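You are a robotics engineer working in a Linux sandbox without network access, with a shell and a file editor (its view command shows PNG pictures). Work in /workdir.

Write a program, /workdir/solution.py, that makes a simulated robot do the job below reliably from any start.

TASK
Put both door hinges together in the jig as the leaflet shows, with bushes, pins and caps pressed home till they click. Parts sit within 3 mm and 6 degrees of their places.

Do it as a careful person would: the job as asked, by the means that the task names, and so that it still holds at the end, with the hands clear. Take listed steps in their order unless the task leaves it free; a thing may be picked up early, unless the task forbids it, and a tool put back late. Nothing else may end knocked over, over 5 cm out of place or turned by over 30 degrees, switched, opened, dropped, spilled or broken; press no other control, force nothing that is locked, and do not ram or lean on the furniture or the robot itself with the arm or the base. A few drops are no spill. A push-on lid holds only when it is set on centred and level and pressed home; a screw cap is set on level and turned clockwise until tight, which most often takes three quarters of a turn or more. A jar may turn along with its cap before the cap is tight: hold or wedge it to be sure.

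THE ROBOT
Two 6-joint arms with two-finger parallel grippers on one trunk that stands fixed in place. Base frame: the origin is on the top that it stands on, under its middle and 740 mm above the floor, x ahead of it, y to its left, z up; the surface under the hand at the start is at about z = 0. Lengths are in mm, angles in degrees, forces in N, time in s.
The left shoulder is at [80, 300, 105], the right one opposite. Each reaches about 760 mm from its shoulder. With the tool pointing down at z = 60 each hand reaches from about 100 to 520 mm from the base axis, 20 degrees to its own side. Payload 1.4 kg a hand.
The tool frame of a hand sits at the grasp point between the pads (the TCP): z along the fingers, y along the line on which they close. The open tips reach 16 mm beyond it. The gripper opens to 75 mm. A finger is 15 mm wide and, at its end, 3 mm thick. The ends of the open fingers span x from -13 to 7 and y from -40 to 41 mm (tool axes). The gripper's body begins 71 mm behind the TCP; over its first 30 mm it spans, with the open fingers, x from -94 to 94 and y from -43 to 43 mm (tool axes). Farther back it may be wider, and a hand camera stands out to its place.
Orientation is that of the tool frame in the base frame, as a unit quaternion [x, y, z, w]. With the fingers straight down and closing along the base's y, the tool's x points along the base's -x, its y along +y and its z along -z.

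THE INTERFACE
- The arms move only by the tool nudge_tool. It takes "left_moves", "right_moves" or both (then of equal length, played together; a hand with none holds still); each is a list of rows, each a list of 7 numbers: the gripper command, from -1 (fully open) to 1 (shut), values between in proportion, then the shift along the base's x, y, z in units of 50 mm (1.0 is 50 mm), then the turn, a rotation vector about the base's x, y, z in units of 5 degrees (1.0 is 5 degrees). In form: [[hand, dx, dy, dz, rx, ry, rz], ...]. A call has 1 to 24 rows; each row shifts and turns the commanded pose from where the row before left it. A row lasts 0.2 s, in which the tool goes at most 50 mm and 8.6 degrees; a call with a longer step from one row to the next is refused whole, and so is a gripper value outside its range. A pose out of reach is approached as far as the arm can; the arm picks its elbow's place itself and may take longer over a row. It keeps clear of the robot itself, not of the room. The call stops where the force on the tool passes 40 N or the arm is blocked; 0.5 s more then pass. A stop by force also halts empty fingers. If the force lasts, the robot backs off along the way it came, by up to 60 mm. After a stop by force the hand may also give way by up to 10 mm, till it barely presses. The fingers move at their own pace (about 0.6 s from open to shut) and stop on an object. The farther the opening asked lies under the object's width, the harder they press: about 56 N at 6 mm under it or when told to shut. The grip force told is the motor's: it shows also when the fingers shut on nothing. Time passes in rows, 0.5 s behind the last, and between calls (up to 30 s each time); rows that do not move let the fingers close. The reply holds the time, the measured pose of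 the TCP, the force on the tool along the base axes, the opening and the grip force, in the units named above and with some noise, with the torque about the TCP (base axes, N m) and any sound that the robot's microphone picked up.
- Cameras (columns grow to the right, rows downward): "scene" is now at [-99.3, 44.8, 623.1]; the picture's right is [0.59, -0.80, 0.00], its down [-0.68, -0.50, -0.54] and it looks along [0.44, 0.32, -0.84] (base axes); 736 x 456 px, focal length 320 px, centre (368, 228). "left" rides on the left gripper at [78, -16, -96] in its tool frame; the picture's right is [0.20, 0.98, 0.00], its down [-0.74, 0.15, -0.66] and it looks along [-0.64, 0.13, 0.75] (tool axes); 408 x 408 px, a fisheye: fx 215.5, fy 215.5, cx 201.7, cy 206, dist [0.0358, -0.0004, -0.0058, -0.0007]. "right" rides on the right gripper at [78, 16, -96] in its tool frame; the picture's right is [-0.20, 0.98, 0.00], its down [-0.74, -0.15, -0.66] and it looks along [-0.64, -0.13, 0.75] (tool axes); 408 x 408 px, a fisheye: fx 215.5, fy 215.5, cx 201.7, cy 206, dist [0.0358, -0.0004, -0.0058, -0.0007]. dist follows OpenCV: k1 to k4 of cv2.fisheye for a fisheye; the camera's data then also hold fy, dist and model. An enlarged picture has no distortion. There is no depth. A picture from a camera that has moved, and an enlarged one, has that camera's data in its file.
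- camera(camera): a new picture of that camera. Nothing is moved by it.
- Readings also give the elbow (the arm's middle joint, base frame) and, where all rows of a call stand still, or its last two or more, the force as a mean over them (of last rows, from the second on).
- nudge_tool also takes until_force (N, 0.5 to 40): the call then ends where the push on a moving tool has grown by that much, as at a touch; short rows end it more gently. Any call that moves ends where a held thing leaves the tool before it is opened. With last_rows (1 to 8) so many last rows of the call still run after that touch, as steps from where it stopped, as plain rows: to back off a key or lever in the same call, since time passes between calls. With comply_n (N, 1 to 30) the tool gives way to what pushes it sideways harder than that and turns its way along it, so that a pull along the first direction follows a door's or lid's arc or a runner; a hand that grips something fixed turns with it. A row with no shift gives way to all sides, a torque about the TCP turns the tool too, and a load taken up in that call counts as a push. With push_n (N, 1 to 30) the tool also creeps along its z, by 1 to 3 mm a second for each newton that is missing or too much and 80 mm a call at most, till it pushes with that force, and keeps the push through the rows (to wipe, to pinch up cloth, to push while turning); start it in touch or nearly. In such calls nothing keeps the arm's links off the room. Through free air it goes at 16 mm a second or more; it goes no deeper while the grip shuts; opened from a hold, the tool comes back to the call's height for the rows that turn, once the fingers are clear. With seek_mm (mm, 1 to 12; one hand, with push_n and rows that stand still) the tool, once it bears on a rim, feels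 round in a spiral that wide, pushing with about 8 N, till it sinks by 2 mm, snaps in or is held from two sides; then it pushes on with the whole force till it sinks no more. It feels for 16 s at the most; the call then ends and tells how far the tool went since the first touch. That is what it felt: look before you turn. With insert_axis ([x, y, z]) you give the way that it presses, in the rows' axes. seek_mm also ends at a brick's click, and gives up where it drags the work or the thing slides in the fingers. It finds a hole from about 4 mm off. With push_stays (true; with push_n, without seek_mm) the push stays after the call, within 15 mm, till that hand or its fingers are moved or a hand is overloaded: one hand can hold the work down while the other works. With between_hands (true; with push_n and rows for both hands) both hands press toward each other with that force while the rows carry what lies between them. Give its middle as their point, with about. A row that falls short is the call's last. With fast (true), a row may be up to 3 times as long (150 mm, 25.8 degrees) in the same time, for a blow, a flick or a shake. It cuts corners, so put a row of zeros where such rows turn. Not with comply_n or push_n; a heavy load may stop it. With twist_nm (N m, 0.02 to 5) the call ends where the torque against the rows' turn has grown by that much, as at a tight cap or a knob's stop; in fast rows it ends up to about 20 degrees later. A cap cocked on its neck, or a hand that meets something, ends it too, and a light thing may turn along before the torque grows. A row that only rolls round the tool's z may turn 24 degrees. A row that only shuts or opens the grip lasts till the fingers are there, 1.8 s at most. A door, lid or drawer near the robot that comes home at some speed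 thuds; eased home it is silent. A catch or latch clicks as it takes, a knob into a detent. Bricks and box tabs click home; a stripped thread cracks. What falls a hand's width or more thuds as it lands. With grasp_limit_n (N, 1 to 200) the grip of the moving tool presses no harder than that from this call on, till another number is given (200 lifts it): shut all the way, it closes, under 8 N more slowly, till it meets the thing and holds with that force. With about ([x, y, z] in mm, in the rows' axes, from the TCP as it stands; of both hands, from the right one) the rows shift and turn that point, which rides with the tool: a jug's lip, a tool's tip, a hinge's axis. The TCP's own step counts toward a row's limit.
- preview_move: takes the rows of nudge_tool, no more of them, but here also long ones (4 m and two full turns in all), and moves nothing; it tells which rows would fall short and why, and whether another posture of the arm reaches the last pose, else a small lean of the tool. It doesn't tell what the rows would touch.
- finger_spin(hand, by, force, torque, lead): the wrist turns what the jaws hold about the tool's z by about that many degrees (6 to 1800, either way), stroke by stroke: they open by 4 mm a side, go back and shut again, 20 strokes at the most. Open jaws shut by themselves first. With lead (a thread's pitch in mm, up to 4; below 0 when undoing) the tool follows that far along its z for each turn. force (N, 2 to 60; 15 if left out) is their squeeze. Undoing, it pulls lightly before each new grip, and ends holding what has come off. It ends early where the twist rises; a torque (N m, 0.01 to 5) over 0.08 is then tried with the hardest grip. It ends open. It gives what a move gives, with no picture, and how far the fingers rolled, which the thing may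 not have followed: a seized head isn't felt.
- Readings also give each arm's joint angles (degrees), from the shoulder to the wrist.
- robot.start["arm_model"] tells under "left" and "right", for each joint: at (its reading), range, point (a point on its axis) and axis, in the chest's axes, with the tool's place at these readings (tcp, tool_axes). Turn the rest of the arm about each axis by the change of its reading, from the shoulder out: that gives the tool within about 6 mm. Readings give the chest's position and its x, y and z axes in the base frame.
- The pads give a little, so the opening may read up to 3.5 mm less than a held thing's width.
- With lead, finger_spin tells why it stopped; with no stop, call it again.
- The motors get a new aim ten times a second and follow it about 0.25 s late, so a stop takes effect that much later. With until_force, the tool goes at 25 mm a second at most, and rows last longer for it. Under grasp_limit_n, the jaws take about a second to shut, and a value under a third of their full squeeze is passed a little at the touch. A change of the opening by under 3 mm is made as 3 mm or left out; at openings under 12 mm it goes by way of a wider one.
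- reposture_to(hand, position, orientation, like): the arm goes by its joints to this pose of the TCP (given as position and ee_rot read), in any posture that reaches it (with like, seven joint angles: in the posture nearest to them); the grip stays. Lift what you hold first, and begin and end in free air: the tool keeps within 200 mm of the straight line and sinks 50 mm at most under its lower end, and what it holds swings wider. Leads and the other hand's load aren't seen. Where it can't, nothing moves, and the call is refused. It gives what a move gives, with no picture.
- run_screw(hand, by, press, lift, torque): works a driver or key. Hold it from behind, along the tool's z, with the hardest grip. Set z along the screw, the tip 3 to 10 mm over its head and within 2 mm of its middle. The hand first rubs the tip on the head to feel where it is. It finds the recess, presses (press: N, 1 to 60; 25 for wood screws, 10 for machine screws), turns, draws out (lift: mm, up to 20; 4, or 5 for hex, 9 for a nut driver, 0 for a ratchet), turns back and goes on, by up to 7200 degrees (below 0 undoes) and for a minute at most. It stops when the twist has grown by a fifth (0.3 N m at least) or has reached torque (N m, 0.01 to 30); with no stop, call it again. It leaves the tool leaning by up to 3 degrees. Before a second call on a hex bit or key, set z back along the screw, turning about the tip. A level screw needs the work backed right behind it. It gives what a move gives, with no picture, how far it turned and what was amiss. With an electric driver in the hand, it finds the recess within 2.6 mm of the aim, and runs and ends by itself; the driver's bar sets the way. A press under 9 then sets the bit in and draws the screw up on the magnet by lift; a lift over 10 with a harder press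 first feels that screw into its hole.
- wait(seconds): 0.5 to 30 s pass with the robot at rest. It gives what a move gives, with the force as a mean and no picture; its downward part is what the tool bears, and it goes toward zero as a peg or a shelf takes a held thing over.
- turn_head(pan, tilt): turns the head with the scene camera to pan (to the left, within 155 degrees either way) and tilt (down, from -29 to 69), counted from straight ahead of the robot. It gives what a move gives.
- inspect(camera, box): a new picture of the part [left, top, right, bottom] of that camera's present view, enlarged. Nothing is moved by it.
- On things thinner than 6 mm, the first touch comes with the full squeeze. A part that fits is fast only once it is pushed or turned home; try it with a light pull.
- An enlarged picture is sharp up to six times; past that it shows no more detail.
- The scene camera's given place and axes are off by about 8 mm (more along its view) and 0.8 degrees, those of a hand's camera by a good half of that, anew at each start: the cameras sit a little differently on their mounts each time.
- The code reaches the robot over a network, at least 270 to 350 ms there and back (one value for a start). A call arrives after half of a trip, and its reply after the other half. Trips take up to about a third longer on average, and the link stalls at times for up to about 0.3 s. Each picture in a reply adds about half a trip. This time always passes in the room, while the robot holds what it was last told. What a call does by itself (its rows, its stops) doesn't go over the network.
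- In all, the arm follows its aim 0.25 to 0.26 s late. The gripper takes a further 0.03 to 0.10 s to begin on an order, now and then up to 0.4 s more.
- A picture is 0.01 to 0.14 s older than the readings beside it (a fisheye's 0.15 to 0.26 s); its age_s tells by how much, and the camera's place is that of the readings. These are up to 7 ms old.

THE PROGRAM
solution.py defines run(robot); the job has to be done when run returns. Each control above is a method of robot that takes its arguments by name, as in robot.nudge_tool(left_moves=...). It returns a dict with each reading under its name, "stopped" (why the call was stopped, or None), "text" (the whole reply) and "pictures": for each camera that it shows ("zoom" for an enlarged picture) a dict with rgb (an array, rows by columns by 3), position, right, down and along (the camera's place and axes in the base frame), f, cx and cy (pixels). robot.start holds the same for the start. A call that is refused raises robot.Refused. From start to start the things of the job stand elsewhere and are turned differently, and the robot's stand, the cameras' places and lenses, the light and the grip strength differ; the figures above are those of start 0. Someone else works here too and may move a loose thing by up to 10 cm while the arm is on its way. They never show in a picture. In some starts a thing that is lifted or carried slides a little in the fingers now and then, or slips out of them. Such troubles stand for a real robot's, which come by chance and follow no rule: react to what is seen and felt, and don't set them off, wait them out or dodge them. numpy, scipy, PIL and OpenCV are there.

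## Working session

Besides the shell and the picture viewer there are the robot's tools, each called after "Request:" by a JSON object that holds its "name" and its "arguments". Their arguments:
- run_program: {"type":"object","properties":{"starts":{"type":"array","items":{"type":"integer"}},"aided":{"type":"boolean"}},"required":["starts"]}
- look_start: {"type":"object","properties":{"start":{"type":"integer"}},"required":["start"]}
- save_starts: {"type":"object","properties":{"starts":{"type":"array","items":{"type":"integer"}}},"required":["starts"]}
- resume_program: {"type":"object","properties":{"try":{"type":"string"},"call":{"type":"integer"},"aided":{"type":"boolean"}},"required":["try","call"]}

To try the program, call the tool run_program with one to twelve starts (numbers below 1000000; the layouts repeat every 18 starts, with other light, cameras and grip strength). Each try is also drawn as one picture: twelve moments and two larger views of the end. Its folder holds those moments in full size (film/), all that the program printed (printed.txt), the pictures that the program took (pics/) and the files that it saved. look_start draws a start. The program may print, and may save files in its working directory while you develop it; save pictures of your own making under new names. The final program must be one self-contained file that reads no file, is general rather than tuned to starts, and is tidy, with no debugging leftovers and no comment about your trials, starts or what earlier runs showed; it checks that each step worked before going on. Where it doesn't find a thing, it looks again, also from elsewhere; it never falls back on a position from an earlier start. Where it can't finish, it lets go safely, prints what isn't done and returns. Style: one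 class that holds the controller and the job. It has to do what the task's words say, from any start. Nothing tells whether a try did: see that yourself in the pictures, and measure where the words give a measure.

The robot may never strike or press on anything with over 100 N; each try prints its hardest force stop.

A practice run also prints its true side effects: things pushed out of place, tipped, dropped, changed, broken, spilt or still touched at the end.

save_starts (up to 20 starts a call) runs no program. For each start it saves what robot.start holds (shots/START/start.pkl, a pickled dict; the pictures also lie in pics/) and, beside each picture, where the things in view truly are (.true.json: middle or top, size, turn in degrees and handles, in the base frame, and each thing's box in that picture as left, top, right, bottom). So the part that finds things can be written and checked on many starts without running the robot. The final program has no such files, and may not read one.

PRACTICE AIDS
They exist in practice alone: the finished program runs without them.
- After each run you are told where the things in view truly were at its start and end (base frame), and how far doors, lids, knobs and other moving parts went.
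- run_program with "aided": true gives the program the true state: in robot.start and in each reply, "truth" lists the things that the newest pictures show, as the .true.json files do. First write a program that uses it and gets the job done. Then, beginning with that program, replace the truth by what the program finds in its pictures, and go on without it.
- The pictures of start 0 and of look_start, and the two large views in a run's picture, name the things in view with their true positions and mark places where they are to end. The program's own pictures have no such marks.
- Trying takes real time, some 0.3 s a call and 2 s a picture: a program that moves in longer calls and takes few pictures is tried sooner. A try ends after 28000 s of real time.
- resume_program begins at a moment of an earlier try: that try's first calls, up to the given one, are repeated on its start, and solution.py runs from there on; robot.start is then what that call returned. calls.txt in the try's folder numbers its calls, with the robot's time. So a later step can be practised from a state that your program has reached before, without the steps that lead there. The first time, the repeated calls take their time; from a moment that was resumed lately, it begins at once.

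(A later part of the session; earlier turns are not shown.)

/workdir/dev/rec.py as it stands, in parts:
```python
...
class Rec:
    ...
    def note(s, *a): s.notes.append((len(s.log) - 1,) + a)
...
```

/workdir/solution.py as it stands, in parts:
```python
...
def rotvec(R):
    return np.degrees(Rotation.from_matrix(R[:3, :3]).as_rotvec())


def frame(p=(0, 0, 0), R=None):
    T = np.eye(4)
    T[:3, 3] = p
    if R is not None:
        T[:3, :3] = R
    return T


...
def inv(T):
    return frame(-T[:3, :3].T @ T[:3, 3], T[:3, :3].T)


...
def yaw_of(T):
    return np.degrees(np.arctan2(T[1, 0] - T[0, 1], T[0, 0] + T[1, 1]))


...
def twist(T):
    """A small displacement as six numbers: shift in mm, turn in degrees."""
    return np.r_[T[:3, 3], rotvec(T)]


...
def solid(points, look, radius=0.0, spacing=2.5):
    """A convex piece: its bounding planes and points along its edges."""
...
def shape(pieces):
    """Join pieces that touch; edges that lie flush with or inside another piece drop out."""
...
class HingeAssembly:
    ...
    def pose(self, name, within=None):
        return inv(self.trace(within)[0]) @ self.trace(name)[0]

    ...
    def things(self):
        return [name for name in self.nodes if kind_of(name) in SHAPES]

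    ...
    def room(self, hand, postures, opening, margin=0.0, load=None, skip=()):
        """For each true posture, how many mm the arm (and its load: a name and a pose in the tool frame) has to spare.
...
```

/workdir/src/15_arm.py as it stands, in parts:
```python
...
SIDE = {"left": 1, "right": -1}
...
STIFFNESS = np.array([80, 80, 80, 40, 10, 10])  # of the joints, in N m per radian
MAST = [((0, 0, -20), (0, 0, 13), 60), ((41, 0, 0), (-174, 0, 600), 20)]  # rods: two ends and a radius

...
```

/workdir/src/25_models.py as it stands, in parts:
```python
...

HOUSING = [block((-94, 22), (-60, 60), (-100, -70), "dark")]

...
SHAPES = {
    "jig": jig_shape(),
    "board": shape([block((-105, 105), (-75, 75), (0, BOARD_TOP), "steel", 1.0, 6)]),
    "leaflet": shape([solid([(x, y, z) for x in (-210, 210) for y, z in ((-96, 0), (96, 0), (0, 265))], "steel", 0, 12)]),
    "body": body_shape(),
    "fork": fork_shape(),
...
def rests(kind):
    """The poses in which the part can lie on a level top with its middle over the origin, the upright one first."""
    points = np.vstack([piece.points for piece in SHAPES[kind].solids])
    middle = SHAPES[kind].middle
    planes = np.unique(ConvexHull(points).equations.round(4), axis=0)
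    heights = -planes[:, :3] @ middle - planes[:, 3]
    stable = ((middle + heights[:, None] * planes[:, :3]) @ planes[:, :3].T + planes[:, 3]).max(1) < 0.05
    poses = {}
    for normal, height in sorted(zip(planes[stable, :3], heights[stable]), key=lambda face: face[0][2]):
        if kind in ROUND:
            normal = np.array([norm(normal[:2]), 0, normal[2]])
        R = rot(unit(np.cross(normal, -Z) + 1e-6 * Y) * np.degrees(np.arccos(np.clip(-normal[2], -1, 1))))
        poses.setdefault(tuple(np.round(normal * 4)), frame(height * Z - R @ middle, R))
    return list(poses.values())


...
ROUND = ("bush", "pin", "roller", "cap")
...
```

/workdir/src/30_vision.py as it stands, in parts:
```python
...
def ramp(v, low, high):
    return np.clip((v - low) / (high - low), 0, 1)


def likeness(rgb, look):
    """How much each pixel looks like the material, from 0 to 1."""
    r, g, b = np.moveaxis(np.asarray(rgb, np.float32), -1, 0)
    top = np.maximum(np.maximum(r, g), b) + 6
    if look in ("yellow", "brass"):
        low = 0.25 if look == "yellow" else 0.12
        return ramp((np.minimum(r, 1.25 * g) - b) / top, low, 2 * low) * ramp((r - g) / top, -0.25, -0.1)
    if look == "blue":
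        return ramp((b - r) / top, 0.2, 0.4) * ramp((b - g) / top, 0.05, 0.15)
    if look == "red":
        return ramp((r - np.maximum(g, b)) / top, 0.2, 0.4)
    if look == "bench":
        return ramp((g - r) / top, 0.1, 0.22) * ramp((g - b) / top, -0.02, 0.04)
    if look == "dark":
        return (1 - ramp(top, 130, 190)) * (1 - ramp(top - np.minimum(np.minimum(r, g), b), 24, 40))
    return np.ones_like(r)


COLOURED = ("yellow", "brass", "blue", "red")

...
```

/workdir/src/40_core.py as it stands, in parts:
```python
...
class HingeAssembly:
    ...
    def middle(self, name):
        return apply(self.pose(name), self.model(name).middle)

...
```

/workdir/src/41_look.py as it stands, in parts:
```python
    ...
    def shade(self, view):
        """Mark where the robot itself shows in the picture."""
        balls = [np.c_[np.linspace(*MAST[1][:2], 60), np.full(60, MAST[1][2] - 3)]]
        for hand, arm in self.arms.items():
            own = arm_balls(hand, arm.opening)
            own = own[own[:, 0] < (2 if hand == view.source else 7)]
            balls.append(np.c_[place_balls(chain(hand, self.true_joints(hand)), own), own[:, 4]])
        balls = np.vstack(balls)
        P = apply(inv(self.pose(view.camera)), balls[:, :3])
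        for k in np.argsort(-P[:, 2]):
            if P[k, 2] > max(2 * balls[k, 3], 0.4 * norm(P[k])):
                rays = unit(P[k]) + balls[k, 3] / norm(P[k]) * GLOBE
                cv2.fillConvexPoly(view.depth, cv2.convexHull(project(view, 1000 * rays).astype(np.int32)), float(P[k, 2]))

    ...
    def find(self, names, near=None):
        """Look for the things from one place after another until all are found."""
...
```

View /workdir/view/a.png

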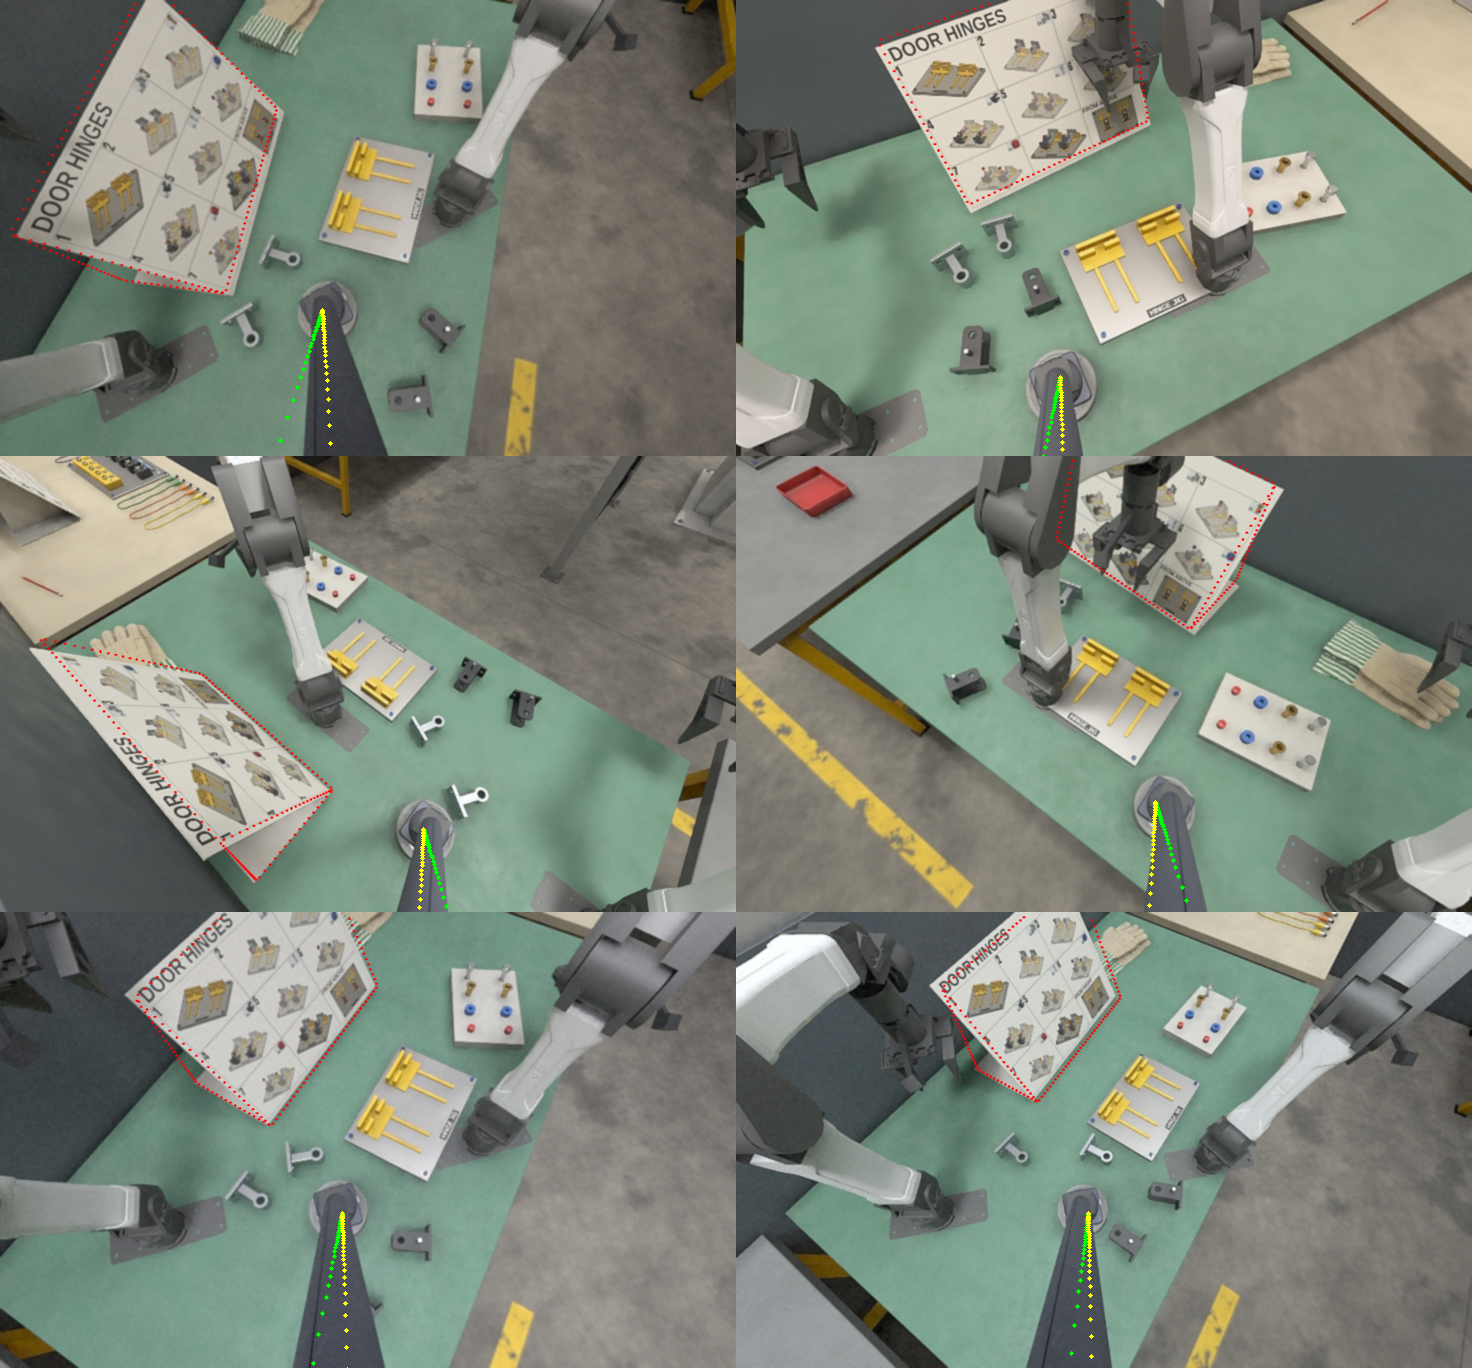

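```bash
cd /workdir; python3 - <<'EOF'
p='src/25_models.py'; s=open(p).read()
s=s.replace('''    "leaflet": shape([solid([(x, y, z) for x in (-210, 210) for y, z in ((-96, 0), (96, 0), (0, 265))], "steel", 0, 12)]),''','''    "leaflet": leaflet_shape(),''')
s=s.replace('''HOUSING =''','''def leaflet_shape():
    """The sheet alone gives the outline; the prop behind it only takes up room."""
    sheet, prop = ([(x, y, z) for x in (-210, 210) for y, z in side] for side in (((-96, 0), (-95, 0), (38, 265)), ((-90, 0), (96, 0), (38, 255))))
    model = shape([solid(sheet, "paper", 0, 8)])
    model.solids.append(solid(prop, "steel"))
    model.high[1] = 96
    return model


HOUSING =''')
s=s.replace('''    middle = SHAPES[kind].middle
    planes''','''    middle = SHAPES[kind].dots.mean(0) * (0, kind not in ROUND, 1)
    planes''').replace("frame(height * Z - R @ middle, R))","frame(height * Z - R @ middle, R))")
open(p,'w').write(s)
p='src/30_vision.py'; s=open(p).read()
s=s.replace('''    if look == "dark":''','''    if look == "paper":
        return ramp(r, 70, 100) * ramp((r - g) / top, -0.15, -0.05)
    if look == "dark":''').replace('COLOURED = ("yellow", "brass", "blue", "red")','COLOURED = ("yellow", "brass", "blue", "red", "paper")')
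open(p,'w').write(s)
p='src/15_arm.py'; s=open(p).read()
s=s.replace("MAST = [((0, 0, -20), (0, 0, 13), 60), ((41, 0, 0), (-174, 0, 600), 20)]  # rods: two ends and a radius","POLE = ((0, 0, 0), (-166, 0, 600), 19)  # a rod: its two ends and its radius\nMAST = [POLE, ((0, 0, -20), (0, 0, 13), 60), ((41, 0, 0), (-174, 0, 600), 20)]")
open(p,'w').write(s)
p='src/41_look.py'; s=open(p).read()
s=s.replace("np.linspace(*MAST[1][:2], 60), np.full(60, MAST[1][2] - 3)","np.linspace(*POLE[:2], 60), np.full(60, POLE[2])")
open(p,'w').write(s)
EOF
cat > mkx.sh <<'EOF'
#!/bin/bash
# ./mkx.sh xN.py : dev build;  ./mkx.sh : final build
cd /workdir; (for f in src/[0-3]*.py; do cat $f; echo; echo; done; for f in src/4*.py; do cat $f; echo; done) > solution.py
if [ -n "$1" ]; then cat dev/xcore.py dev/$1 dev/rec.py >> solution.py; fi
python3 -c "
import time;t=time.time();exec(open('solution.py').read());print('ok',time.time()-t)"
EOF
cat > dev/xcore.py <<'EOF'


class Dev(HingeAssembly):
    def trail(s,what,*a):
        if what=='observe':
            view,name,prior,fit,surprise=a
            print('   #%d see %-9s found %.2f n %3d surprise %4.1f'%(len(s.robot.log)-1,name,fit.found,fit.count,surprise),twist(inv(prior)@fit.pose) if surprise>=0 else (s.pose(view.camera)@fit.pose)[:3,3])
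            s.robot.note('observe',name,prior,fit.pose,fit.found,{n:s.pose(n,view.camera) for n in s.things()+list(SIDE)},s.state[view.source+'_gripper_width'] if view.source in SIDE else 0,view.camera)
        else: print('#%d'%(len(s.robot.log)-1),what,*a)
    def say(s,h,tag,goal=None):
        T=s.pose(h); e='' if goal is None else np.r_[T[:3,3]-goal[:3,3],rotvec(T@inv(goal))]
        extra={k:v for k,v in s.state.items() if not k.startswith(('left_','right_','chest','head','clock','text','pictures','truth','arm_model')) and 'allow' not in k and v}
        print('#%d %s t=%.0f'%(len(s.robot.log)-1,tag,s.state['clock']),T[:3,3].round(1),'err',e,'F',s.state[h+'_ft_force'],'w',s.state[h+'_gripper_width'],s.state[h+'_grip_force'],extra)
EOF
cat > dev/x4.py <<'EOF'

WATCHDOG=200
def main(robot):
    d=Dev(robot)
    try: d.find(['jig','leaflet','board','fork 0','fork 1','body 0','body 1'])
    except Trouble as e: print('TROUBLE',e)
    for n in d.things():
        if d.nodes[n].parent is None: print('RESULT',n,d.middle(n),'%.0f'%yaw_of(d.pose(n)))
EOF
cd dev; python3 t_find.py 0 1 3 8 11 12 | cut -c1-100; cd ..; ./mkx.sh x4.py
```

```text
0 8s jig 0.54/960 | jig 0.11/639 | board 0.73/152 | board 0.80/107 | fork 0 0.16/399 | fork 0 0.13/4
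1 7s jig 0.80/1134 | leaflet 0.96/98 | board 0.76/112 | fork 0 0.16/405 | fork 0 0.20/404 | fork 0 0
3 7s jig 0.80/1235 | leaflet 0.82/209 | board 0.63/172 | fork 0 0.26/409 | fork 0 0.31/317 | fork 0 
8 8s jig 0.75/1175 | leaflet 0.91/127 | board 0.72/150 | fork 0 0.16/367 | fork 0 0.32/320 | fork 0 
11 6s jig 0.72/1208 | leaflet 0.68/216 | board 0.84/69 | board 0.53/118 | board 0.27/95 | board 0.35
12 8s jig 0.75/1188 | leaflet 0.67/166 | board 0.80/189 | fork 0 0.23/407 | fork 0 0.59/405 | fork 1
ok 0.6764249801635742
```

Request:
{"name": "run_program", "arguments": {"starts": [0,3,8,10,11,12]}}

```text
start 0: the program ran to its end; ended at 42 s after 38 calls; force stops 0; side effects: none; picture: runs/019_start0/film.png
truly, at the start (base frame, mm): body leaf middle [82.0, 121.0, 22.0], turned 122.0 degrees; forked door leaf middle [346.0, 115.0, 33.0], turned 62.0 degrees; stop roller middle [347.0, 545.0, 28.0], turned -89.0 degrees; body leaf middle [136.0, -45.0, 22.0], turned 84.0 degrees; forked door leaf middle [344.0, -7.0, 33.0], turned 61.0 degrees; stop roller middle [267.0, 543.0, 28.0], turned -89.0 degrees; hinge bush middle [346.0, 595.0, 36.0], turned -89.0 degrees; hinge pin middle [345.0, 645.0, 32.0], turned -89.0 degrees; roller cap middle [349.0, 495.0, 29.0], turned -89.0 degrees; hinge bush middle [266.0, 593.0, 36.0], turned -89.0 degrees; hinge pin middle [265.0, 643.0, 32.0], turned -89.0 degrees; roller cap middle [269.0, 493.0, 29.0], turned -89.0 degrees; hinge parts board middle [307.0, 569.0, 15.0], turned 91.0 degrees
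truly, at the end (base frame, mm): forked door leaf middle [346.0, 115.0, 33.0], turned 62.0 degrees; stop roller middle [347.0, 545.0, 28.0], turned -89.0 degrees; forked door leaf middle [344.0, -7.0, 33.0], turned 61.0 degrees; stop roller middle [267.0, 543.0, 28.0], turned -89.0 degrees; hinge bush middle [346.0, 595.0, 36.0], turned -89.0 degrees; hinge pin middle [345.0, 645.0, 32.0], turned -89.0 degrees; roller cap middle [349.0, 495.0, 29.0], turned -89.0 degrees; hinge bush middle [266.0, 593.0, 36.0], turned -89.0 degrees; hinge pin middle [265.0, 643.0, 32.0], turned -89.0 degrees; roller cap middle [269.0, 493.0, 29.0], turned -89.0 degrees; hinge parts board middle [307.0, 569.0, 15.0], turned 91.0 degrees
): 0.3, ('pin', -40): 0.3, ('pin', 40): 0.3, ('cap', -40): np.float64(0.02397315182689639), ('cap', 40): np.float64(0.023702610752709782), ('roller', -40): np.float64(0.0904747461849289), ('roller', 40): np.float64(0.0811520315035593)}]
   #5 see fork 0    found 0.18 n 398 surprise -1.0 [ 34.83 213.26 -38.3 ]
   #6 see fork 0    found 0.27 n 354 surprise -1.0 [  28.44 -261.64  -12.57]
   #7 see fork 0    found 0.83 n 422 surprise -1.0 [318.68  88.3    9.6 ]
   #8 see fork 1    found 0.42 n 256 surprise -1.0 [-27.34 -13.28  19.07]
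   #9 see fork 1    found 0.85 n 433 surprise -1.0 [318.1  -19.68   3.29]
   #10 see body 0    found 0.21 n 295 surprise -1.0 [ 65.66 251.47  -2.89]
   #11 see body 0    found 0.23 n 270 surprise -1.0 [  64.14 -263.34   -3.66]
   #12 see body 0    found 0.45 n 186 surprise -1.0 [ -2.09 -33.55   1.4 ]
   #13 see body 0    found 0.18 n 309 surprise -1.0 [ 236.03 -386.57  -12.69]
   #14 see body 1    found 0.76 n 307 surprise -1.0 [144.35 -64.03   0.66]
   #17 see body 0    found 0.16 n 335 surprise -1.0 [  13.36 -207.11   -5.16]
   #18 see body 0    found 0.19 n 285 surprise -1.0 [ 61.09 263.11 -42.66]
   #19 see body 0    found 0.26 n 244 surprise -1.0 [ 31.42 320.63  -1.83]
   #20 see body 0    found 0.46 n 152 surprise -1.0 [-17.42   9.05  -3.54]
   #23 see body 0    found 0.19 n 328 surprise -1.0 [ 75.67 232.7   -2.74]
   #24 see body 0    found 0.33 n 224 surprise -1.0 [24.75  2.47 45.08]
   #25 see body 0    found 0.25 n 183 surprise -1.0 [299.97 364.36  -5.17]
   #26 see body 0    found 0.11 n 266 surprise -1.0 [451.4   28.87  -9.61]
   #29 see body 0    found 0.25 n 288 surprise -1.0 [  56.   -267.69  -11.09]
   #30 see body 0    found 0.36 n 188 surprise -1.0 [-12.96  24.88 -10.63]
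   #31 see body 0    found 0.29 n 225 surprise -1.0 [ 314.41 -358.76  -14.17]
   #32 see body 0    found 0.22 n 210 surprise -1.0 [-346.04  -46.24   -2.19]
   #35 see body 0    found 0.22 n 251 surprise -1.0 [ 29.25 947.14 -25.62]
   #36 see body 0    found 0.21 n 227 surprise -1.0 [ 92.37 273.64 -20.22]
   #37 see body 0    found 0.41 n 133 surprise -1.0 [-45.87 541.49 -28.18]
   #38 see body 0    found 0.34 n 166 surprise -1.0 [-67.18 127.18   4.86]
TROUBLE can't find the body 0
RESULT jig [216.19 284.73  17.58] 90
RESULT leaflet [-123.75  269.57  131.8 ] 87
RESULT board [298.27 549.89  11.74] 91
RESULT fork 0 [337.04  98.45  32.61] 61
RESULT fork 1 [335.29 -24.76  32.57] 61
RESULT body 1 [125.29 -61.35  22.06] 83
real 54 s, cpu 16 s, 39 calls

start 3: the program ran to its end; ended at 17 s after 16 calls; force stops 0; side effects: none; picture: runs/019_start3/film.png
truly, at the start (base frame, mm): body leaf middle [130.0, 27.0, 22.0], turned -47.0 degrees; forked door leaf middle [-114.0, -151.0, 33.0], turned -73.0 degrees; stop roller middle [289.0, -498.0, 28.0], turned 145.0 degrees; body leaf middle [44.0, 134.0, 22.0], turned -87.0 degrees; forked door leaf middle [-181.0, -50.0, 33.0], turned -23.0 degrees; stop roller middle [335.0, -432.0, 28.0], turned 145.0 degrees; hinge bush middle [330.0, -527.0, 36.0], turned 145.0 degrees; hinge pin middle [372.0, -555.0, 32.0], turned 145.0 degrees; roller cap middle [248.0, -470.0, 29.0], turned 145.0 degrees; hinge bush middle [376.0, -461.0, 36.0], turned 145.0 degrees; hinge pin middle [417.0, -489.0, 32.0], turned 145.0 degrees; roller cap middle [294.0, -404.0, 29.0], turned 145.0 degrees; hinge parts board middle [333.0, -479.0, 15.0], turned -35.0 degrees; leaflet middle [341.0, 90.0, 133.0],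 turned -37.0 degrees
truly, at the end (base frame, mm): body leaf middle [130.0, 27.0, 22.0], turned -47.0 degrees; forked door leaf middle [-114.0, -151.0, 33.0], turned -73.0 degrees; stop roller middle [289.0, -498.0, 28.0], turned 145.0 degrees; body leaf middle [44.0, 134.0, 22.0], turned -87.0 degrees; forked door leaf middle [-181.0, -50.0, 33.0], turned -23.0 degrees; stop roller middle [335.0, -432.0, 28.0], turned 145.0 degrees; hinge bush middle [330.0, -527.0, 36.0], turned 145.0 degrees; hinge pin middle [372.0, -555.0, 32.0], turned 145.0 degrees; roller cap middle [248.0, -470.0, 29.0], turned 145.0 degrees; hinge bush middle [376.0, -461.0, 36.0], turned 145.0 degrees; hinge pin middle [417.0, -489.0, 32.0], turned 145.0 degrees; roller cap middle [294.0, -404.0, 29.0], turned 145.0 degrees; hinge parts board middle [333.0, -479.0, 15.0], turned -35.0 degrees; leaflet middle [341.0, 90.0, 133.0], turned -37.0 degrees
   #3 see jig       found 0.81 n 1235 surprise -1.0 [ 149.43 -204.75  -12.99]
   #3 see leaflet   found 0.80 n 216 surprise -1.0 [327.61  82.15   7.36]
   #4 see board     found 0.68 n 173 surprise -1.0 [ 340.13 -502.64   -6.88]
#4 stock [0, np.float64(2.925806643779771)] [{('cap', -40): np.float64(0.027213376982004753), ('cap', 40): np.float64(0.024460469745885456), ('pin', -40): np.float64(0.3185479652916796), ('pin', 40): np.float64(0.37558037510548875), ('roller', -40): np.float64(0.1149686113428676), ('roller', 40): np.float64(0.14414827457685553), ('bush', -40): np.float64(0.08105229842891724), ('bush', 40): np.float64(0.05960816746413894)}, {('cap', -40): np.float64(0.8550115031913124), ('cap', 40): np.float64(0.8436401038477261), ('pin', -40): np.float64(0.8699498689680638), ('pin', 40): np.float64(0.9014942444129835), ('roller', -40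): np.float64(0.7738200839414379), ('roller', 40): np.float64(0.8022430459652615), ('bush', -40): np.float64(0.8707357105977529), ('bush', 40): np.float64(0.8803561962362798)}]
   #5 see fork 0    found 0.34 n 382 surprise -1.0 [ 84.45 251.05 -30.85]
   #6 see fork 0    found 0.38 n 385 surprise -1.0 [-16.45 -42.02  -9.27]
   #7 see fork 0    found 0.75 n 364 surprise -1.0 [-167.05  -48.93  -19.39]
   #8 see fork 1    found 0.34 n 361 surprise -1.0 [  38.73 -281.59   13.37]
   #9 see fork 1    found 0.75 n 392 surprise -1.0 [ -93.29 -163.31   -8.56]
   #10 see body 0    found 0.28 n 296 surprise -1.0 [ 78.08 247.87 -17.3 ]
   #11 see body 0    found 0.32 n 247 surprise -1.0 [  24.1  -267.34   10.82]
   #12 see body 0    found 0.48 n 176 surprise -1.0 [-8.93 -4.3  16.66]
   #13 see body 0    found 0.74 n 335 surprise -1.0 [121.24  -4.94 -15.31]
   #14 see body 1    found 0.37 n 291 surprise -1.0 [ 641.99 -187.69    1.52]
   #15 see body 1    found 0.27 n 256 surprise -1.0 [ 796.39 -470.29   -0.16]
   #16 see body 1    found 0.74 n 335 surprise -1.0 [ 30.21 117.68 -15.41]
RESULT jig [ 157.16 -210.89   17.44] -46
RESULT leaflet [329.67  54.18 134.04] -37
RESULT board [ 326.81 -495.73   10.91] -35
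RESULT fork 0 [-179.34  -62.7    32.35] -23
RESULT fork 1 [-113.24 -164.31   32.44] -73
RESULT body 0 [130.29   9.84  21.76] -48
RESULT body 1 [ 45.53 117.15  21.75] -88
real 26 s, cpu 9 s, 17 calls

start 8: the program ran to its end; ended at 20 s after 19 calls; force stops 0; side effects: none; picture: runs/019_start8/film.png
truly, at the start (base frame, mm): body leaf middle [275.0, 7.0, 22.0], turned -96.0 degrees; forked door leaf middle [155.0, -16.0, 33.0], turned -91.0 degrees; stop roller middle [122.0, -463.0, 28.0], turned 77.0 degrees; body leaf middle [251.0, 95.0, 22.0], turned -77.0 degrees; forked door leaf middle [105.0, 102.0, 33.0], turned -110.0 degrees; stop roller middle [200.0, -481.0, 28.0], turned 77.0 degrees; hinge bush middle [111.0, -512.0, 36.0], turned 77.0 degrees; hinge pin middle [100.0, -560.0, 32.0], turned 77.0 degrees; roller cap middle [133.0, -414.0, 29.0], turned 77.0 degrees; hinge bush middle [189.0, -529.0, 36.0], turned 77.0 degrees; hinge pin middle [178.0, -578.0, 32.0], turned 77.0 degrees; roller cap middle [211.0, -432.0, 29.0], turned 77.0 degrees; leaflet middle [486.0, -148.0, 133.0], turned -83.0 degrees; hinge parts board middle [155.0, -496.0, 15.0], turned -103.0 degrees; work gloves middle [499.0, -662.0, 13.0], turned -98.0 degrees
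truly, at the end (base frame, mm): body leaf middle [275.0, 7.0, 22.0], turned -96.0 degrees; forked door leaf middle [155.0, -16.0, 33.0], turned -91.0 degrees; stop roller middle [122.0, -463.0, 28.0], turned 77.0 degrees; body leaf middle [251.0, 95.0, 22.0], turned -77.0 degrees; stop roller middle [200.0, -481.0, 28.0], turned 77.0 degrees; hinge bush middle [111.0, -512.0, 36.0], turned 77.0 degrees; hinge pin middle [100.0, -560.0, 32.0], turned 77.0 degrees; roller cap middle [133.0, -414.0, 29.0], turned 77.0 degrees; hinge bush middle [189.0, -529.0, 36.0], turned 77.0 degrees; hinge pin middle [178.0, -578.0, 32.0], turned 77.0 degrees; roller cap middle [211.0, -432.0, 29.0], turned 77.0 degrees; leaflet middle [486.0, -148.0, 133.0], turned -83.0 degrees; hinge parts board middle [155.0, -496.0, 15.0], turned -103.0 degrees; work gloves middle [499.0, -662.0, 13.0], turned -98.0 degrees
   #3 see jig       found 0.76 n 1171 surprise -1.0 [ 108.66 -198.55   -1.62]
   #3 see leaflet   found 0.92 n 111 surprise -1.0 [ 469.58 -140.92    6.  ]
   #4 see board     found 0.64 n 150 surprise -1.0 [ 136.94 -524.1   -11.43]
#4 stock [0, np.float64(0.5603379666583479)] [{('bush', -40): np.float64(0.045859002301599124), ('bush', 40): np.float64(0.034779353823579336), ('pin', -40): np.float64(0.30436292082565347), ('pin', 40): np.float64(0.1862924557579354), ('roller', -40): np.float64(0.1303953725400292), ('roller', 40): np.float64(0.13333507383327511), ('cap', -40): np.float64(0.02946890535829317), ('cap', 40): np.float64(0.02445109353141761)}, {('bush', -40): np.float64(0.38519067077519603), ('bush', 40): np.float64(0.8751472958831519), ('pin', -40): np.float64(0.8511541081840206), ('pin', 40): np.float64(0.8800965229087387), ('roller', -40): np.float64(0.16328770375361426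), ('roller', 40): np.float64(0.17452296123147198), ('cap', -40): np.float64(0.15463536628899915), ('cap', 40): np.float64(0.008393379684344577)}]
   #5 see fork 0    found 0.28 n 376 surprise -1.0 [ 40.46 211.98 -10.88]
   #6 see fork 0    found 0.30 n 348 surprise -1.0 [  49.81 -349.22    5.39]
   #7 see fork 0    found 0.84 n 394 surprise -1.0 [ 87.59  73.32 -10.81]
   #8 see fork 1    found 0.21 n 413 surprise -1.0 [ 400.94 -691.5    11.11]
   #9 see fork 1    found 0.76 n 374 surprise -1.0 [141.6  -37.95  -7.93]
   #10 see body 0    found 0.17 n 295 surprise -1.0 [ 49.71 230.76  -5.92]
   #11 see body 0    found 0.31 n 307 surprise -1.0 [  16.23 -350.53   -5.07]
   #12 see body 0    found 0.41 n 265 surprise -1.0 [-10.45 -42.56 -16.9 ]
   #13 see body 0    found 0.29 n 285 surprise -1.0 [ 437.51 -680.     -2.25]
   #14 see body 1    found 0.78 n 331 surprise -1.0 [229.04 -13.46 -15.05]
   #17 see body 0    found 0.34 n 269 surprise -1.0 [ -7.65 -21.58  -7.12]
   #18 see body 0    found 0.32 n 316 surprise -1.0 [   6.89 -322.43   -0.27]
   #19 see body 0    found 0.73 n 317 surprise -1.0 [201.99  89.75 -11.75]
RESULT jig [  94.15 -219.92   17.6 ] -91
RESULT leaflet [ 428.57 -177.19  133.16] -84
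RESULT board [ 116.83 -528.34   10.23] -102
RESULT fork 0 [81.58 84.03 32.95] -112
RESULT fork 1 [128.58 -35.8   32.64] -92
RESULT body 1 [247.3  -15.94  21.95] -97
RESULT body 0 [235.21  95.85  21.86] -79
real 30 s, cpu 9 s, 20 calls

start 10: the program ran to its end; ended at 25 s after 25 calls; force stops 0; side effects: none; picture: runs/019_start10/film.png
truly, at the start (base frame, mm): body leaf middle [114.0, 33.0, 22.0], turned -6.0 degrees; forked door leaf middle [-84.0, -102.0, 33.0], turned -20.0 degrees; stop roller middle [316.0, -465.0, 28.0], turned 160.0 degrees; body leaf middle [70.0, 140.0, 22.0], turned -48.0 degrees; forked door leaf middle [-146.0, 10.0, 33.0], turned -67.0 degrees; stop roller middle [343.0, -390.0, 28.0], turned 160.0 degrees; hinge bush middle [363.0, -482.0, 36.0], turned 160.0 degrees; hinge pin middle [410.0, -499.0, 32.0], turned 160.0 degrees; roller cap middle [269.0, -448.0, 29.0], turned 160.0 degrees; hinge bush middle [390.0, -407.0, 36.0], turned 160.0 degrees; hinge pin middle [437.0, -424.0, 32.0], turned 160.0 degrees; roller cap middle [296.0, -373.0, 29.0], turned 160.0 degrees; hinge parts board middle [353.0, -436.0, 15.0], turned -20.0 degrees; leaflet middle [420.0, 4.0, 133.0], turned -47.0 degrees
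truly, at the end (base frame, mm): body leaf middle [114.0, 33.0, 22.0], turned -6.0 degrees; forked door leaf middle [-84.0, -102.0, 33.0], turned -20.0 degrees; stop roller middle [316.0, -465.0, 28.0], turned 160.0 degrees; body leaf middle [70.0, 140.0, 22.0], turned -48.0 degrees; forked door leaf middle [-146.0, 10.0, 33.0], turned -67.0 degrees; stop roller middle [343.0, -390.0, 28.0], turned 160.0 degrees; hinge bush middle [363.0, -482.0, 36.0], turned 160.0 degrees; hinge pin middle [410.0, -499.0, 32.0], turned 160.0 degrees; roller cap middle [269.0, -448.0, 29.0], turned 160.0 degrees; hinge bush middle [390.0, -407.0, 36.0], turned 160.0 degrees; hinge pin middle [437.0, -424.0, 32.0], turned 160.0 degrees; roller cap middle [296.0, -373.0, 29.0], turned 160.0 degrees; hinge parts board middle [353.0, -436.0, 15.0], turned -20.0 degrees; leaflet middle [420.0, 4.0, 133.0], turned -47.0 degrees
5.63]
#5 stock [0, np.float64(2.9533181855696036)] [{('bush', -40): np.float64(0.05413090158150913), ('bush', 40): np.float64(0.049393937606795585), ('cap', -40): np.float64(0.024056211954321637), ('cap', 40): np.float64(0.014433508955939419), ('pin', -40): np.float64(0.267810204365268), ('pin', 40): np.float64(0.23830195600072196), ('roller', -40): np.float64(0.11756739346371611), ('roller', 40): np.float64(0.10635077730092529)}, {('bush', -40): np.float64(0.8588022277560805), ('bush', 40): np.float64(0.8614380005997722), ('cap', -40): np.float64(0.8607864591395435), ('cap', 40): np.float64(0.8636921754505782), ('pin', -40): np.float64(0.8544293522026413), ('pin', 40): np.float64(0.860909458228602), ('roller', -40): np.float64(0.8011815146427544), ('roller', 40): np.float64(0.8074178079808748)}]
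   #6 see fork 0    found 0.29 n 408 surprise -1.0 [ 35.91 204.61  -7.35]
   #7 see fork 0    found 0.40 n 296 surprise -1.0 [ 34.46 -32.84 -14.86]
   #8 see fork 0    found 0.38 n 364 surprise -1.0 [  48.18 -275.03    6.62]
   #9 see fork 0    found 0.53 n  94 surprise -1.0 [ 318.2  -672.81  -11.9 ]
   #10 see fork 1    found 0.71 n 400 surprise -1.0 [-68.03 -98.83 -16.43]
   #11 see body 0    found 0.34 n 296 surprise -1.0 [ 81.7  241.3  -19.56]
   #12 see body 0    found 0.40 n 253 surprise -1.0 [  36.17 -274.73   19.59]
   #13 see body 0    found 0.49 n 204 surprise -1.0 [ 5.44 -2.31  5.89]
   #14 see body 0    found 0.52 n  79 surprise -1.0 [ 399.3  -661.24   -4.27]
   #15 see body 1    found 0.50 n  74 surprise -1.0 [ 37.96 346.01   4.71]
   #16 see body 1    found 0.32 n 266 surprise -1.0 [ 776.68 -471.91    4.22]
   #17 see body 1    found 0.71 n 311 surprise -1.0 [118.93   0.51 -17.78]
   #20 see fork 0    found 0.43 n 384 surprise -1.0 [-25.92 -25.23  22.1 ]
   #21 see fork 0    found 0.78 n 282 surprise -1.0 [-139.01    8.94   -5.37]
   #22 see body 0    found 0.52 n 176 surprise -1.0 [-23.27 -32.45 -16.91]
   #23 see body 0    found 0.35 n 298 surprise -1.0 [  62.99 -255.31   10.96]
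   #24 see body 0    found 0.31 n 270 surprise -1.0 [ 787.26 -458.93   -1.38]
   #25 see body 0    found 0.74 n 197 surprise -1.0 [ 52.82 119.15 -10.49]
RESULT jig [ 157.78 -206.49   17.55] -45
RESULT leaflet [402.36 -25.33 133.64] -48
RESULT board [ 348.95 -448.     10.73] -20
RESULT fork 1 [ -83.39 -112.28   32.45] -21
RESULT body 1 [115.64  20.94  21.84] -6
RESULT fork 0 [-147.3     4.51   32.54] -67
RESULT body 0 [ 71.   133.07  21.82] -49
real 38 s, cpu 11 s, 26 calls

start 11: the program ran to its end; ended at 55 s after 59 calls; force stops 0; side effects: none; picture: runs/019_start11/film.png
truly, at the start (base frame, mm): body leaf middle [174.0, 105.0, 22.0], turned 66.0 degrees; forked door leaf middle [332.0, 110.0, 33.0], turned 92.0 degrees; stop roller middle [399.0, 577.0, 28.0], turned -84.0 degrees; body leaf middle [104.0, -35.0, 22.0], turned 56.0 degrees; forked door leaf middle [336.0, -27.0, 33.0], turned 109.0 degrees; stop roller middle [320.0, 569.0, 28.0], turned -84.0 degrees; hinge bush middle [394.0, 627.0, 36.0], turned -84.0 degrees; hinge pin middle [389.0, 677.0, 32.0], turned -84.0 degrees; roller cap middle [405.0, 527.0, 29.0], turned -84.0 degrees; hinge bush middle [315.0, 619.0, 36.0], turned -84.0 degrees; hinge pin middle [310.0, 668.0, 32.0], turned -84.0 degrees; roller cap middle [325.0, 519.0, 29.0], turned -84.0 degrees; hinge parts board middle [357.0, 598.0, 15.0], turned 96.0 degrees; work gloves middle [-149.0, 762.0, 13.0], turned 82.0 degrees; leaflet middle [-155.0, 385.0, 133.0], turned 91.0 degrees
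truly, at the end (base frame, mm): forked door leaf middle [332.0, 110.0, 33.0], turned 92.0 degrees; stop roller middle [399.0, 577.0, 28.0], turned -84.0 degrees; forked door leaf middle [336.0, -27.0, 33.0], turned 109.0 degrees; stop roller middle [320.0, 569.0, 28.0], turned -84.0 degrees; hinge bush middle [394.0, 627.0, 36.0], turned -84.0 degrees; hinge pin middle [389.0, 677.0, 32.0], turned -84.0 degrees; hinge bush middle [315.0, 619.0, 36.0], turned -84.0 degrees; hinge pin middle [310.0, 668.0, 32.0], turned -84.0 degrees; hinge parts board middle [357.0, 598.0, 15.0], turned 96.0 degrees; work gloves middle [-149.0, 762.0, 13.0], turned 82.0 degrees; leaflet middle [-155.0, 385.0, 133.0], turned 91.0 degrees
5 n 322 surprise -1.0 [ 38.11 -24.78  -0.69]
   #38 see body 0    found 0.25 n 242 surprise -1.0 [-83.12 197.81 -27.2 ]
   #39 see body 0    found 0.12 n 278 surprise -1.0 [473.23 -38.41 -19.18]
   #42 see board     found 0.20 n 119 surprise -1.0 [ 64.22  66.51 -12.13]
   #43 see board     found 0.42 n 115 surprise -1.0 [-361.93  -93.65   19.17]
   #44 see board     found 0.35 n 131 surprise -1.0 [538.46 195.35  -5.57]
   #45 see board     found 0.27 n 166 surprise -1.0 [  86.07 -241.33    0.75]
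   #46 see body 0    found 0.28 n 295 surprise -1.0 [  62.78 -243.09  -27.6 ]
   #47 see body 0    found 0.35 n 261 surprise -1.0 [19.48 62.11  0.46]
   #48 see body 0    found 0.36 n 302 surprise -1.0 [308.91 145.64  -7.69]
   #49 see body 0    found 0.37 n 322 surprise -1.0 [318.47   1.95  -8.42]
   #52 see board     found 0.45 n 127 surprise -1.0 [-110.66  792.82   -6.9 ]
   #53 see board     found 0.68 n 115 surprise -1.0 [-147.78  228.5     5.5 ]
#53 stock [0, 0] [{('pin', -40): np.float64(0.3094487931563425), ('pin', 40): np.float64(0.3873029487053953), ('bush', -40): np.float64(0.11915775657077846), ('bush', 40): np.float64(0.30778731797522857), ('cap', -40): np.float64(0.003695261661228333), ('cap', 40): np.float64(0.011115074041993248), ('roller', -40): np.float64(0.019240280462266217), ('roller', 40): np.float64(0.09659190008924953)}, {('pin', -40): np.float64(0.23516268994368675), ('pin', 40): np.float64(0.14049721893372114), ('bush', -40): np.float64(0.10655737484806652), ('bush', 40): np.float64(0.03165018756442016), ('cap', -40): np.float64(0.040583893158964796), ('cap', 40): np.float64(0.014839459993971113), ('roller', -40): np.float64(0.1467257164837316), ('roller', 40): np.float64(0.12866221010664938)}]
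   #54 see board     found 0.51 n 132 surprise -1.0 [-34.73 917.41  36.35]
   #55 see board     found 0.32 n  26 surprise -1.0 [222.2  431.52  -0.06]
   #56 see body 0    found 0.22 n 303 surprise -1.0 [ 83.66 237.7   22.47]
   #57 see body 0    found 0.30 n 280 surprise -1.0 [-63.45 198.26  12.27]
   #58 see body 0    found 0.40 n 298 surprise -1.0 [-29.28 586.14 -17.26]
   #59 see body 0    found 0.62 n 130 surprise -1.0 [-192.56  191.32    0.71]
TROUBLE can't find the board
RESULT jig [185.88 278.95  17.07] 90
RESULT leaflet [-172.24  373.92  133.79] 91
RESULT fork 0 [300.53 -45.72  32.2 ] 110
RESULT fork 1 [293.31  90.51  32.14] 92
RESULT body 1 [138.65  85.74  21.79] 66
RESULT body 0 [-186.34  120.26   22.11] -179
real 66 s, cpu 18 s, 60 calls

start 12: the program ran to its end; ended at 45 s after 40 calls; force stops 0; side effects: none; picture: runs/019_start12/film.png
truly, at the start (base frame, mm): body leaf middle [265.0, 413.0, 22.0], turned -80.0 degrees; forked door leaf middle [-21.0, 438.0, 33.0], turned -117.0 degrees; stop roller middle [194.0, -65.0, 28.0], turned 95.0 degrees; body leaf middle [230.0, 509.0, 22.0], turned -87.0 degrees; forked door leaf middle [137.0, 430.0, 33.0], turned -70.0 degrees; stop roller middle [274.0, -58.0, 28.0], turned 95.0 degrees; hinge bush middle [199.0, -115.0, 36.0], turned 95.0 degrees; hinge pin middle [203.0, -165.0, 32.0], turned 95.0 degrees; roller cap middle [189.0, -15.0, 29.0], turned 95.0 degrees; hinge bush middle [278.0, -107.0, 36.0], turned 95.0 degrees; hinge pin middle [283.0, -157.0, 32.0], turned 95.0 degrees; roller cap middle [269.0, -8.0, 29.0], turned 95.0 degrees; work gloves middle [499.0, -262.0, 13.0], turned -98.0 degrees; leaflet middle [477.0, 322.0, 133.0], turned -97.0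 degrees; hinge parts board middle [236.0, -86.0, 15.0], turned -85.0 degrees; pencil middle [530.0, -700.0, 4.0], turned -76.0 degrees
truly, at the end (base frame, mm): body leaf middle [265.0, 413.0, 22.0], turned -80.0 degrees; forked door leaf middle [-21.0, 438.0, 33.0], turned -117.0 degrees; body leaf middle [230.0, 509.0, 22.0], turned -87.0 degrees; forked door leaf middle [137.0, 430.0, 33.0], turned -70.0 degrees; stop roller middle [274.0, -58.0, 28.0], turned 95.0 degrees; hinge bush middle [278.0, -107.0, 36.0], turned 95.0 degrees; hinge pin middle [283.0, -157.0, 32.0], turned 95.0 degrees; roller cap middle [269.0, -8.0, 29.0], turned 95.0 degrees; work gloves middle [499.0, -262.0, 13.0], turned -98.0 degrees; leaflet middle [477.0, 322.0, 133.0], turned -97.0 degrees; hinge parts board middle [236.0, -86.0, 15.0], turned -85.0 degrees; pencil middle [530.0, -700.0, 4.0], turned -76.0 degrees
at64(0.8578715923904505), ('pin', 40): np.float64(0.8434098329529444)}]
   #5 see fork 0    found 0.18 n 375 surprise -1.0 [  39.96 -253.72  -48.49]
   #6 see fork 0    found 0.85 n 405 surprise -1.0 [-14.64 415.97  -2.71]
   #7 see fork 1    found 0.43 n 271 surprise -1.0 [-16.92 -13.79   2.88]
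   #8 see fork 1    found 0.31 n 411 surprise -1.0 [236.8  393.82  -5.27]
   #9 see fork 1    found 0.13 n 408 surprise -1.0 [341.15 420.01 -16.29]
   #10 see fork 1    found 0.25 n 429 surprise -1.0 [ 461.46 -337.17  -40.29]
   #11 see body 0    found 0.22 n 287 surprise -1.0 [  68.82 -259.24    6.17]
   #12 see body 0    found 0.31 n 325 surprise -1.0 [21.91  6.46  7.22]
   #13 see body 0    found 0.64 n 330 surprise -1.0 [243.64 399.73 -11.76]
   #14 see body 1    found 0.23 n 157 surprise -1.0 [314.52 476.63   1.77]
   #15 see body 1    found 0.24 n 193 surprise -1.0 [ 28.56 361.42   4.  ]
   #16 see body 1    found 0.31 n 269 surprise -1.0 [ 427.38 -356.04   -0.68]
   #17 see body 1    found 0.12 n 123 surprise -1.0 [-55.59 -88.85  -5.05]
   #20 see fork 1    found 0.30 n 376 surprise -1.0 [  60.82 -244.94    4.96]
   #21 see fork 1    found 0.34 n 348 surprise -1.0 [-38.91 -30.55   4.18]
   #22 see fork 1    found 0.25 n 305 surprise -1.0 [-147.72   87.95    8.73]
   #23 see fork 1    found 0.30 n 383 surprise -1.0 [ 29.17 289.83  22.32]
   #24 see body 1    found 0.24 n 295 surprise -1.0 [  60.56 -250.48   13.21]
   #25 see body 1    found 0.60 n 145 surprise -1.0 [ -7.03   1.27 -20.94]
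   #28 see fork 1    found 0.32 n 269 surprise -1.0 [-10.7  -13.06  17.27]
   #29 see fork 1    found 0.28 n 159 surprise -1.0 [293.52 461.96   3.85]
   #30 see fork 1    found 0.29 n 226 surprise -1.0 [ 59.72 323.8  -19.  ]
   #31 see fork 1    found 0.23 n 172 surprise -1.0 [180.34 336.63  -5.58]
   #34 see fork 1    found 0.29 n 383 surprise -1.0 [  63.72 -261.04   -9.54]
   #35 see fork 1    found 0.42 n 286 surprise -1.0 [18.62 -9.5  44.79]
   #36 see fork 1    found 0.19 n 314 surprise -1.0 [247.24 -12.34  -5.81]
   #37 see fork 1    found 0.15 n 404 surprise -1.0 [615.6    0.69  -7.73]
   #40 see fork 1    found 0.84 n 282 surprise -1.0 [165.42 430.85  -1.57]
RESULT jig [117.58 188.77  17.65] -90
RESULT leaflet [444.37 310.75 133.53] -96
RESULT board [228.8  -98.94  10.7 ] -85
RESULT fork 0 [-27.53 428.92  32.55] -118
RESULT body 0 [256.8  400.3   21.89] -80
RESULT body 1 [-10.34 -12.18  21.93] 179
RESULT fork 1 [146.26 430.27  32.48] -70
real 55 s, cpu 18 s, 41 calls
```

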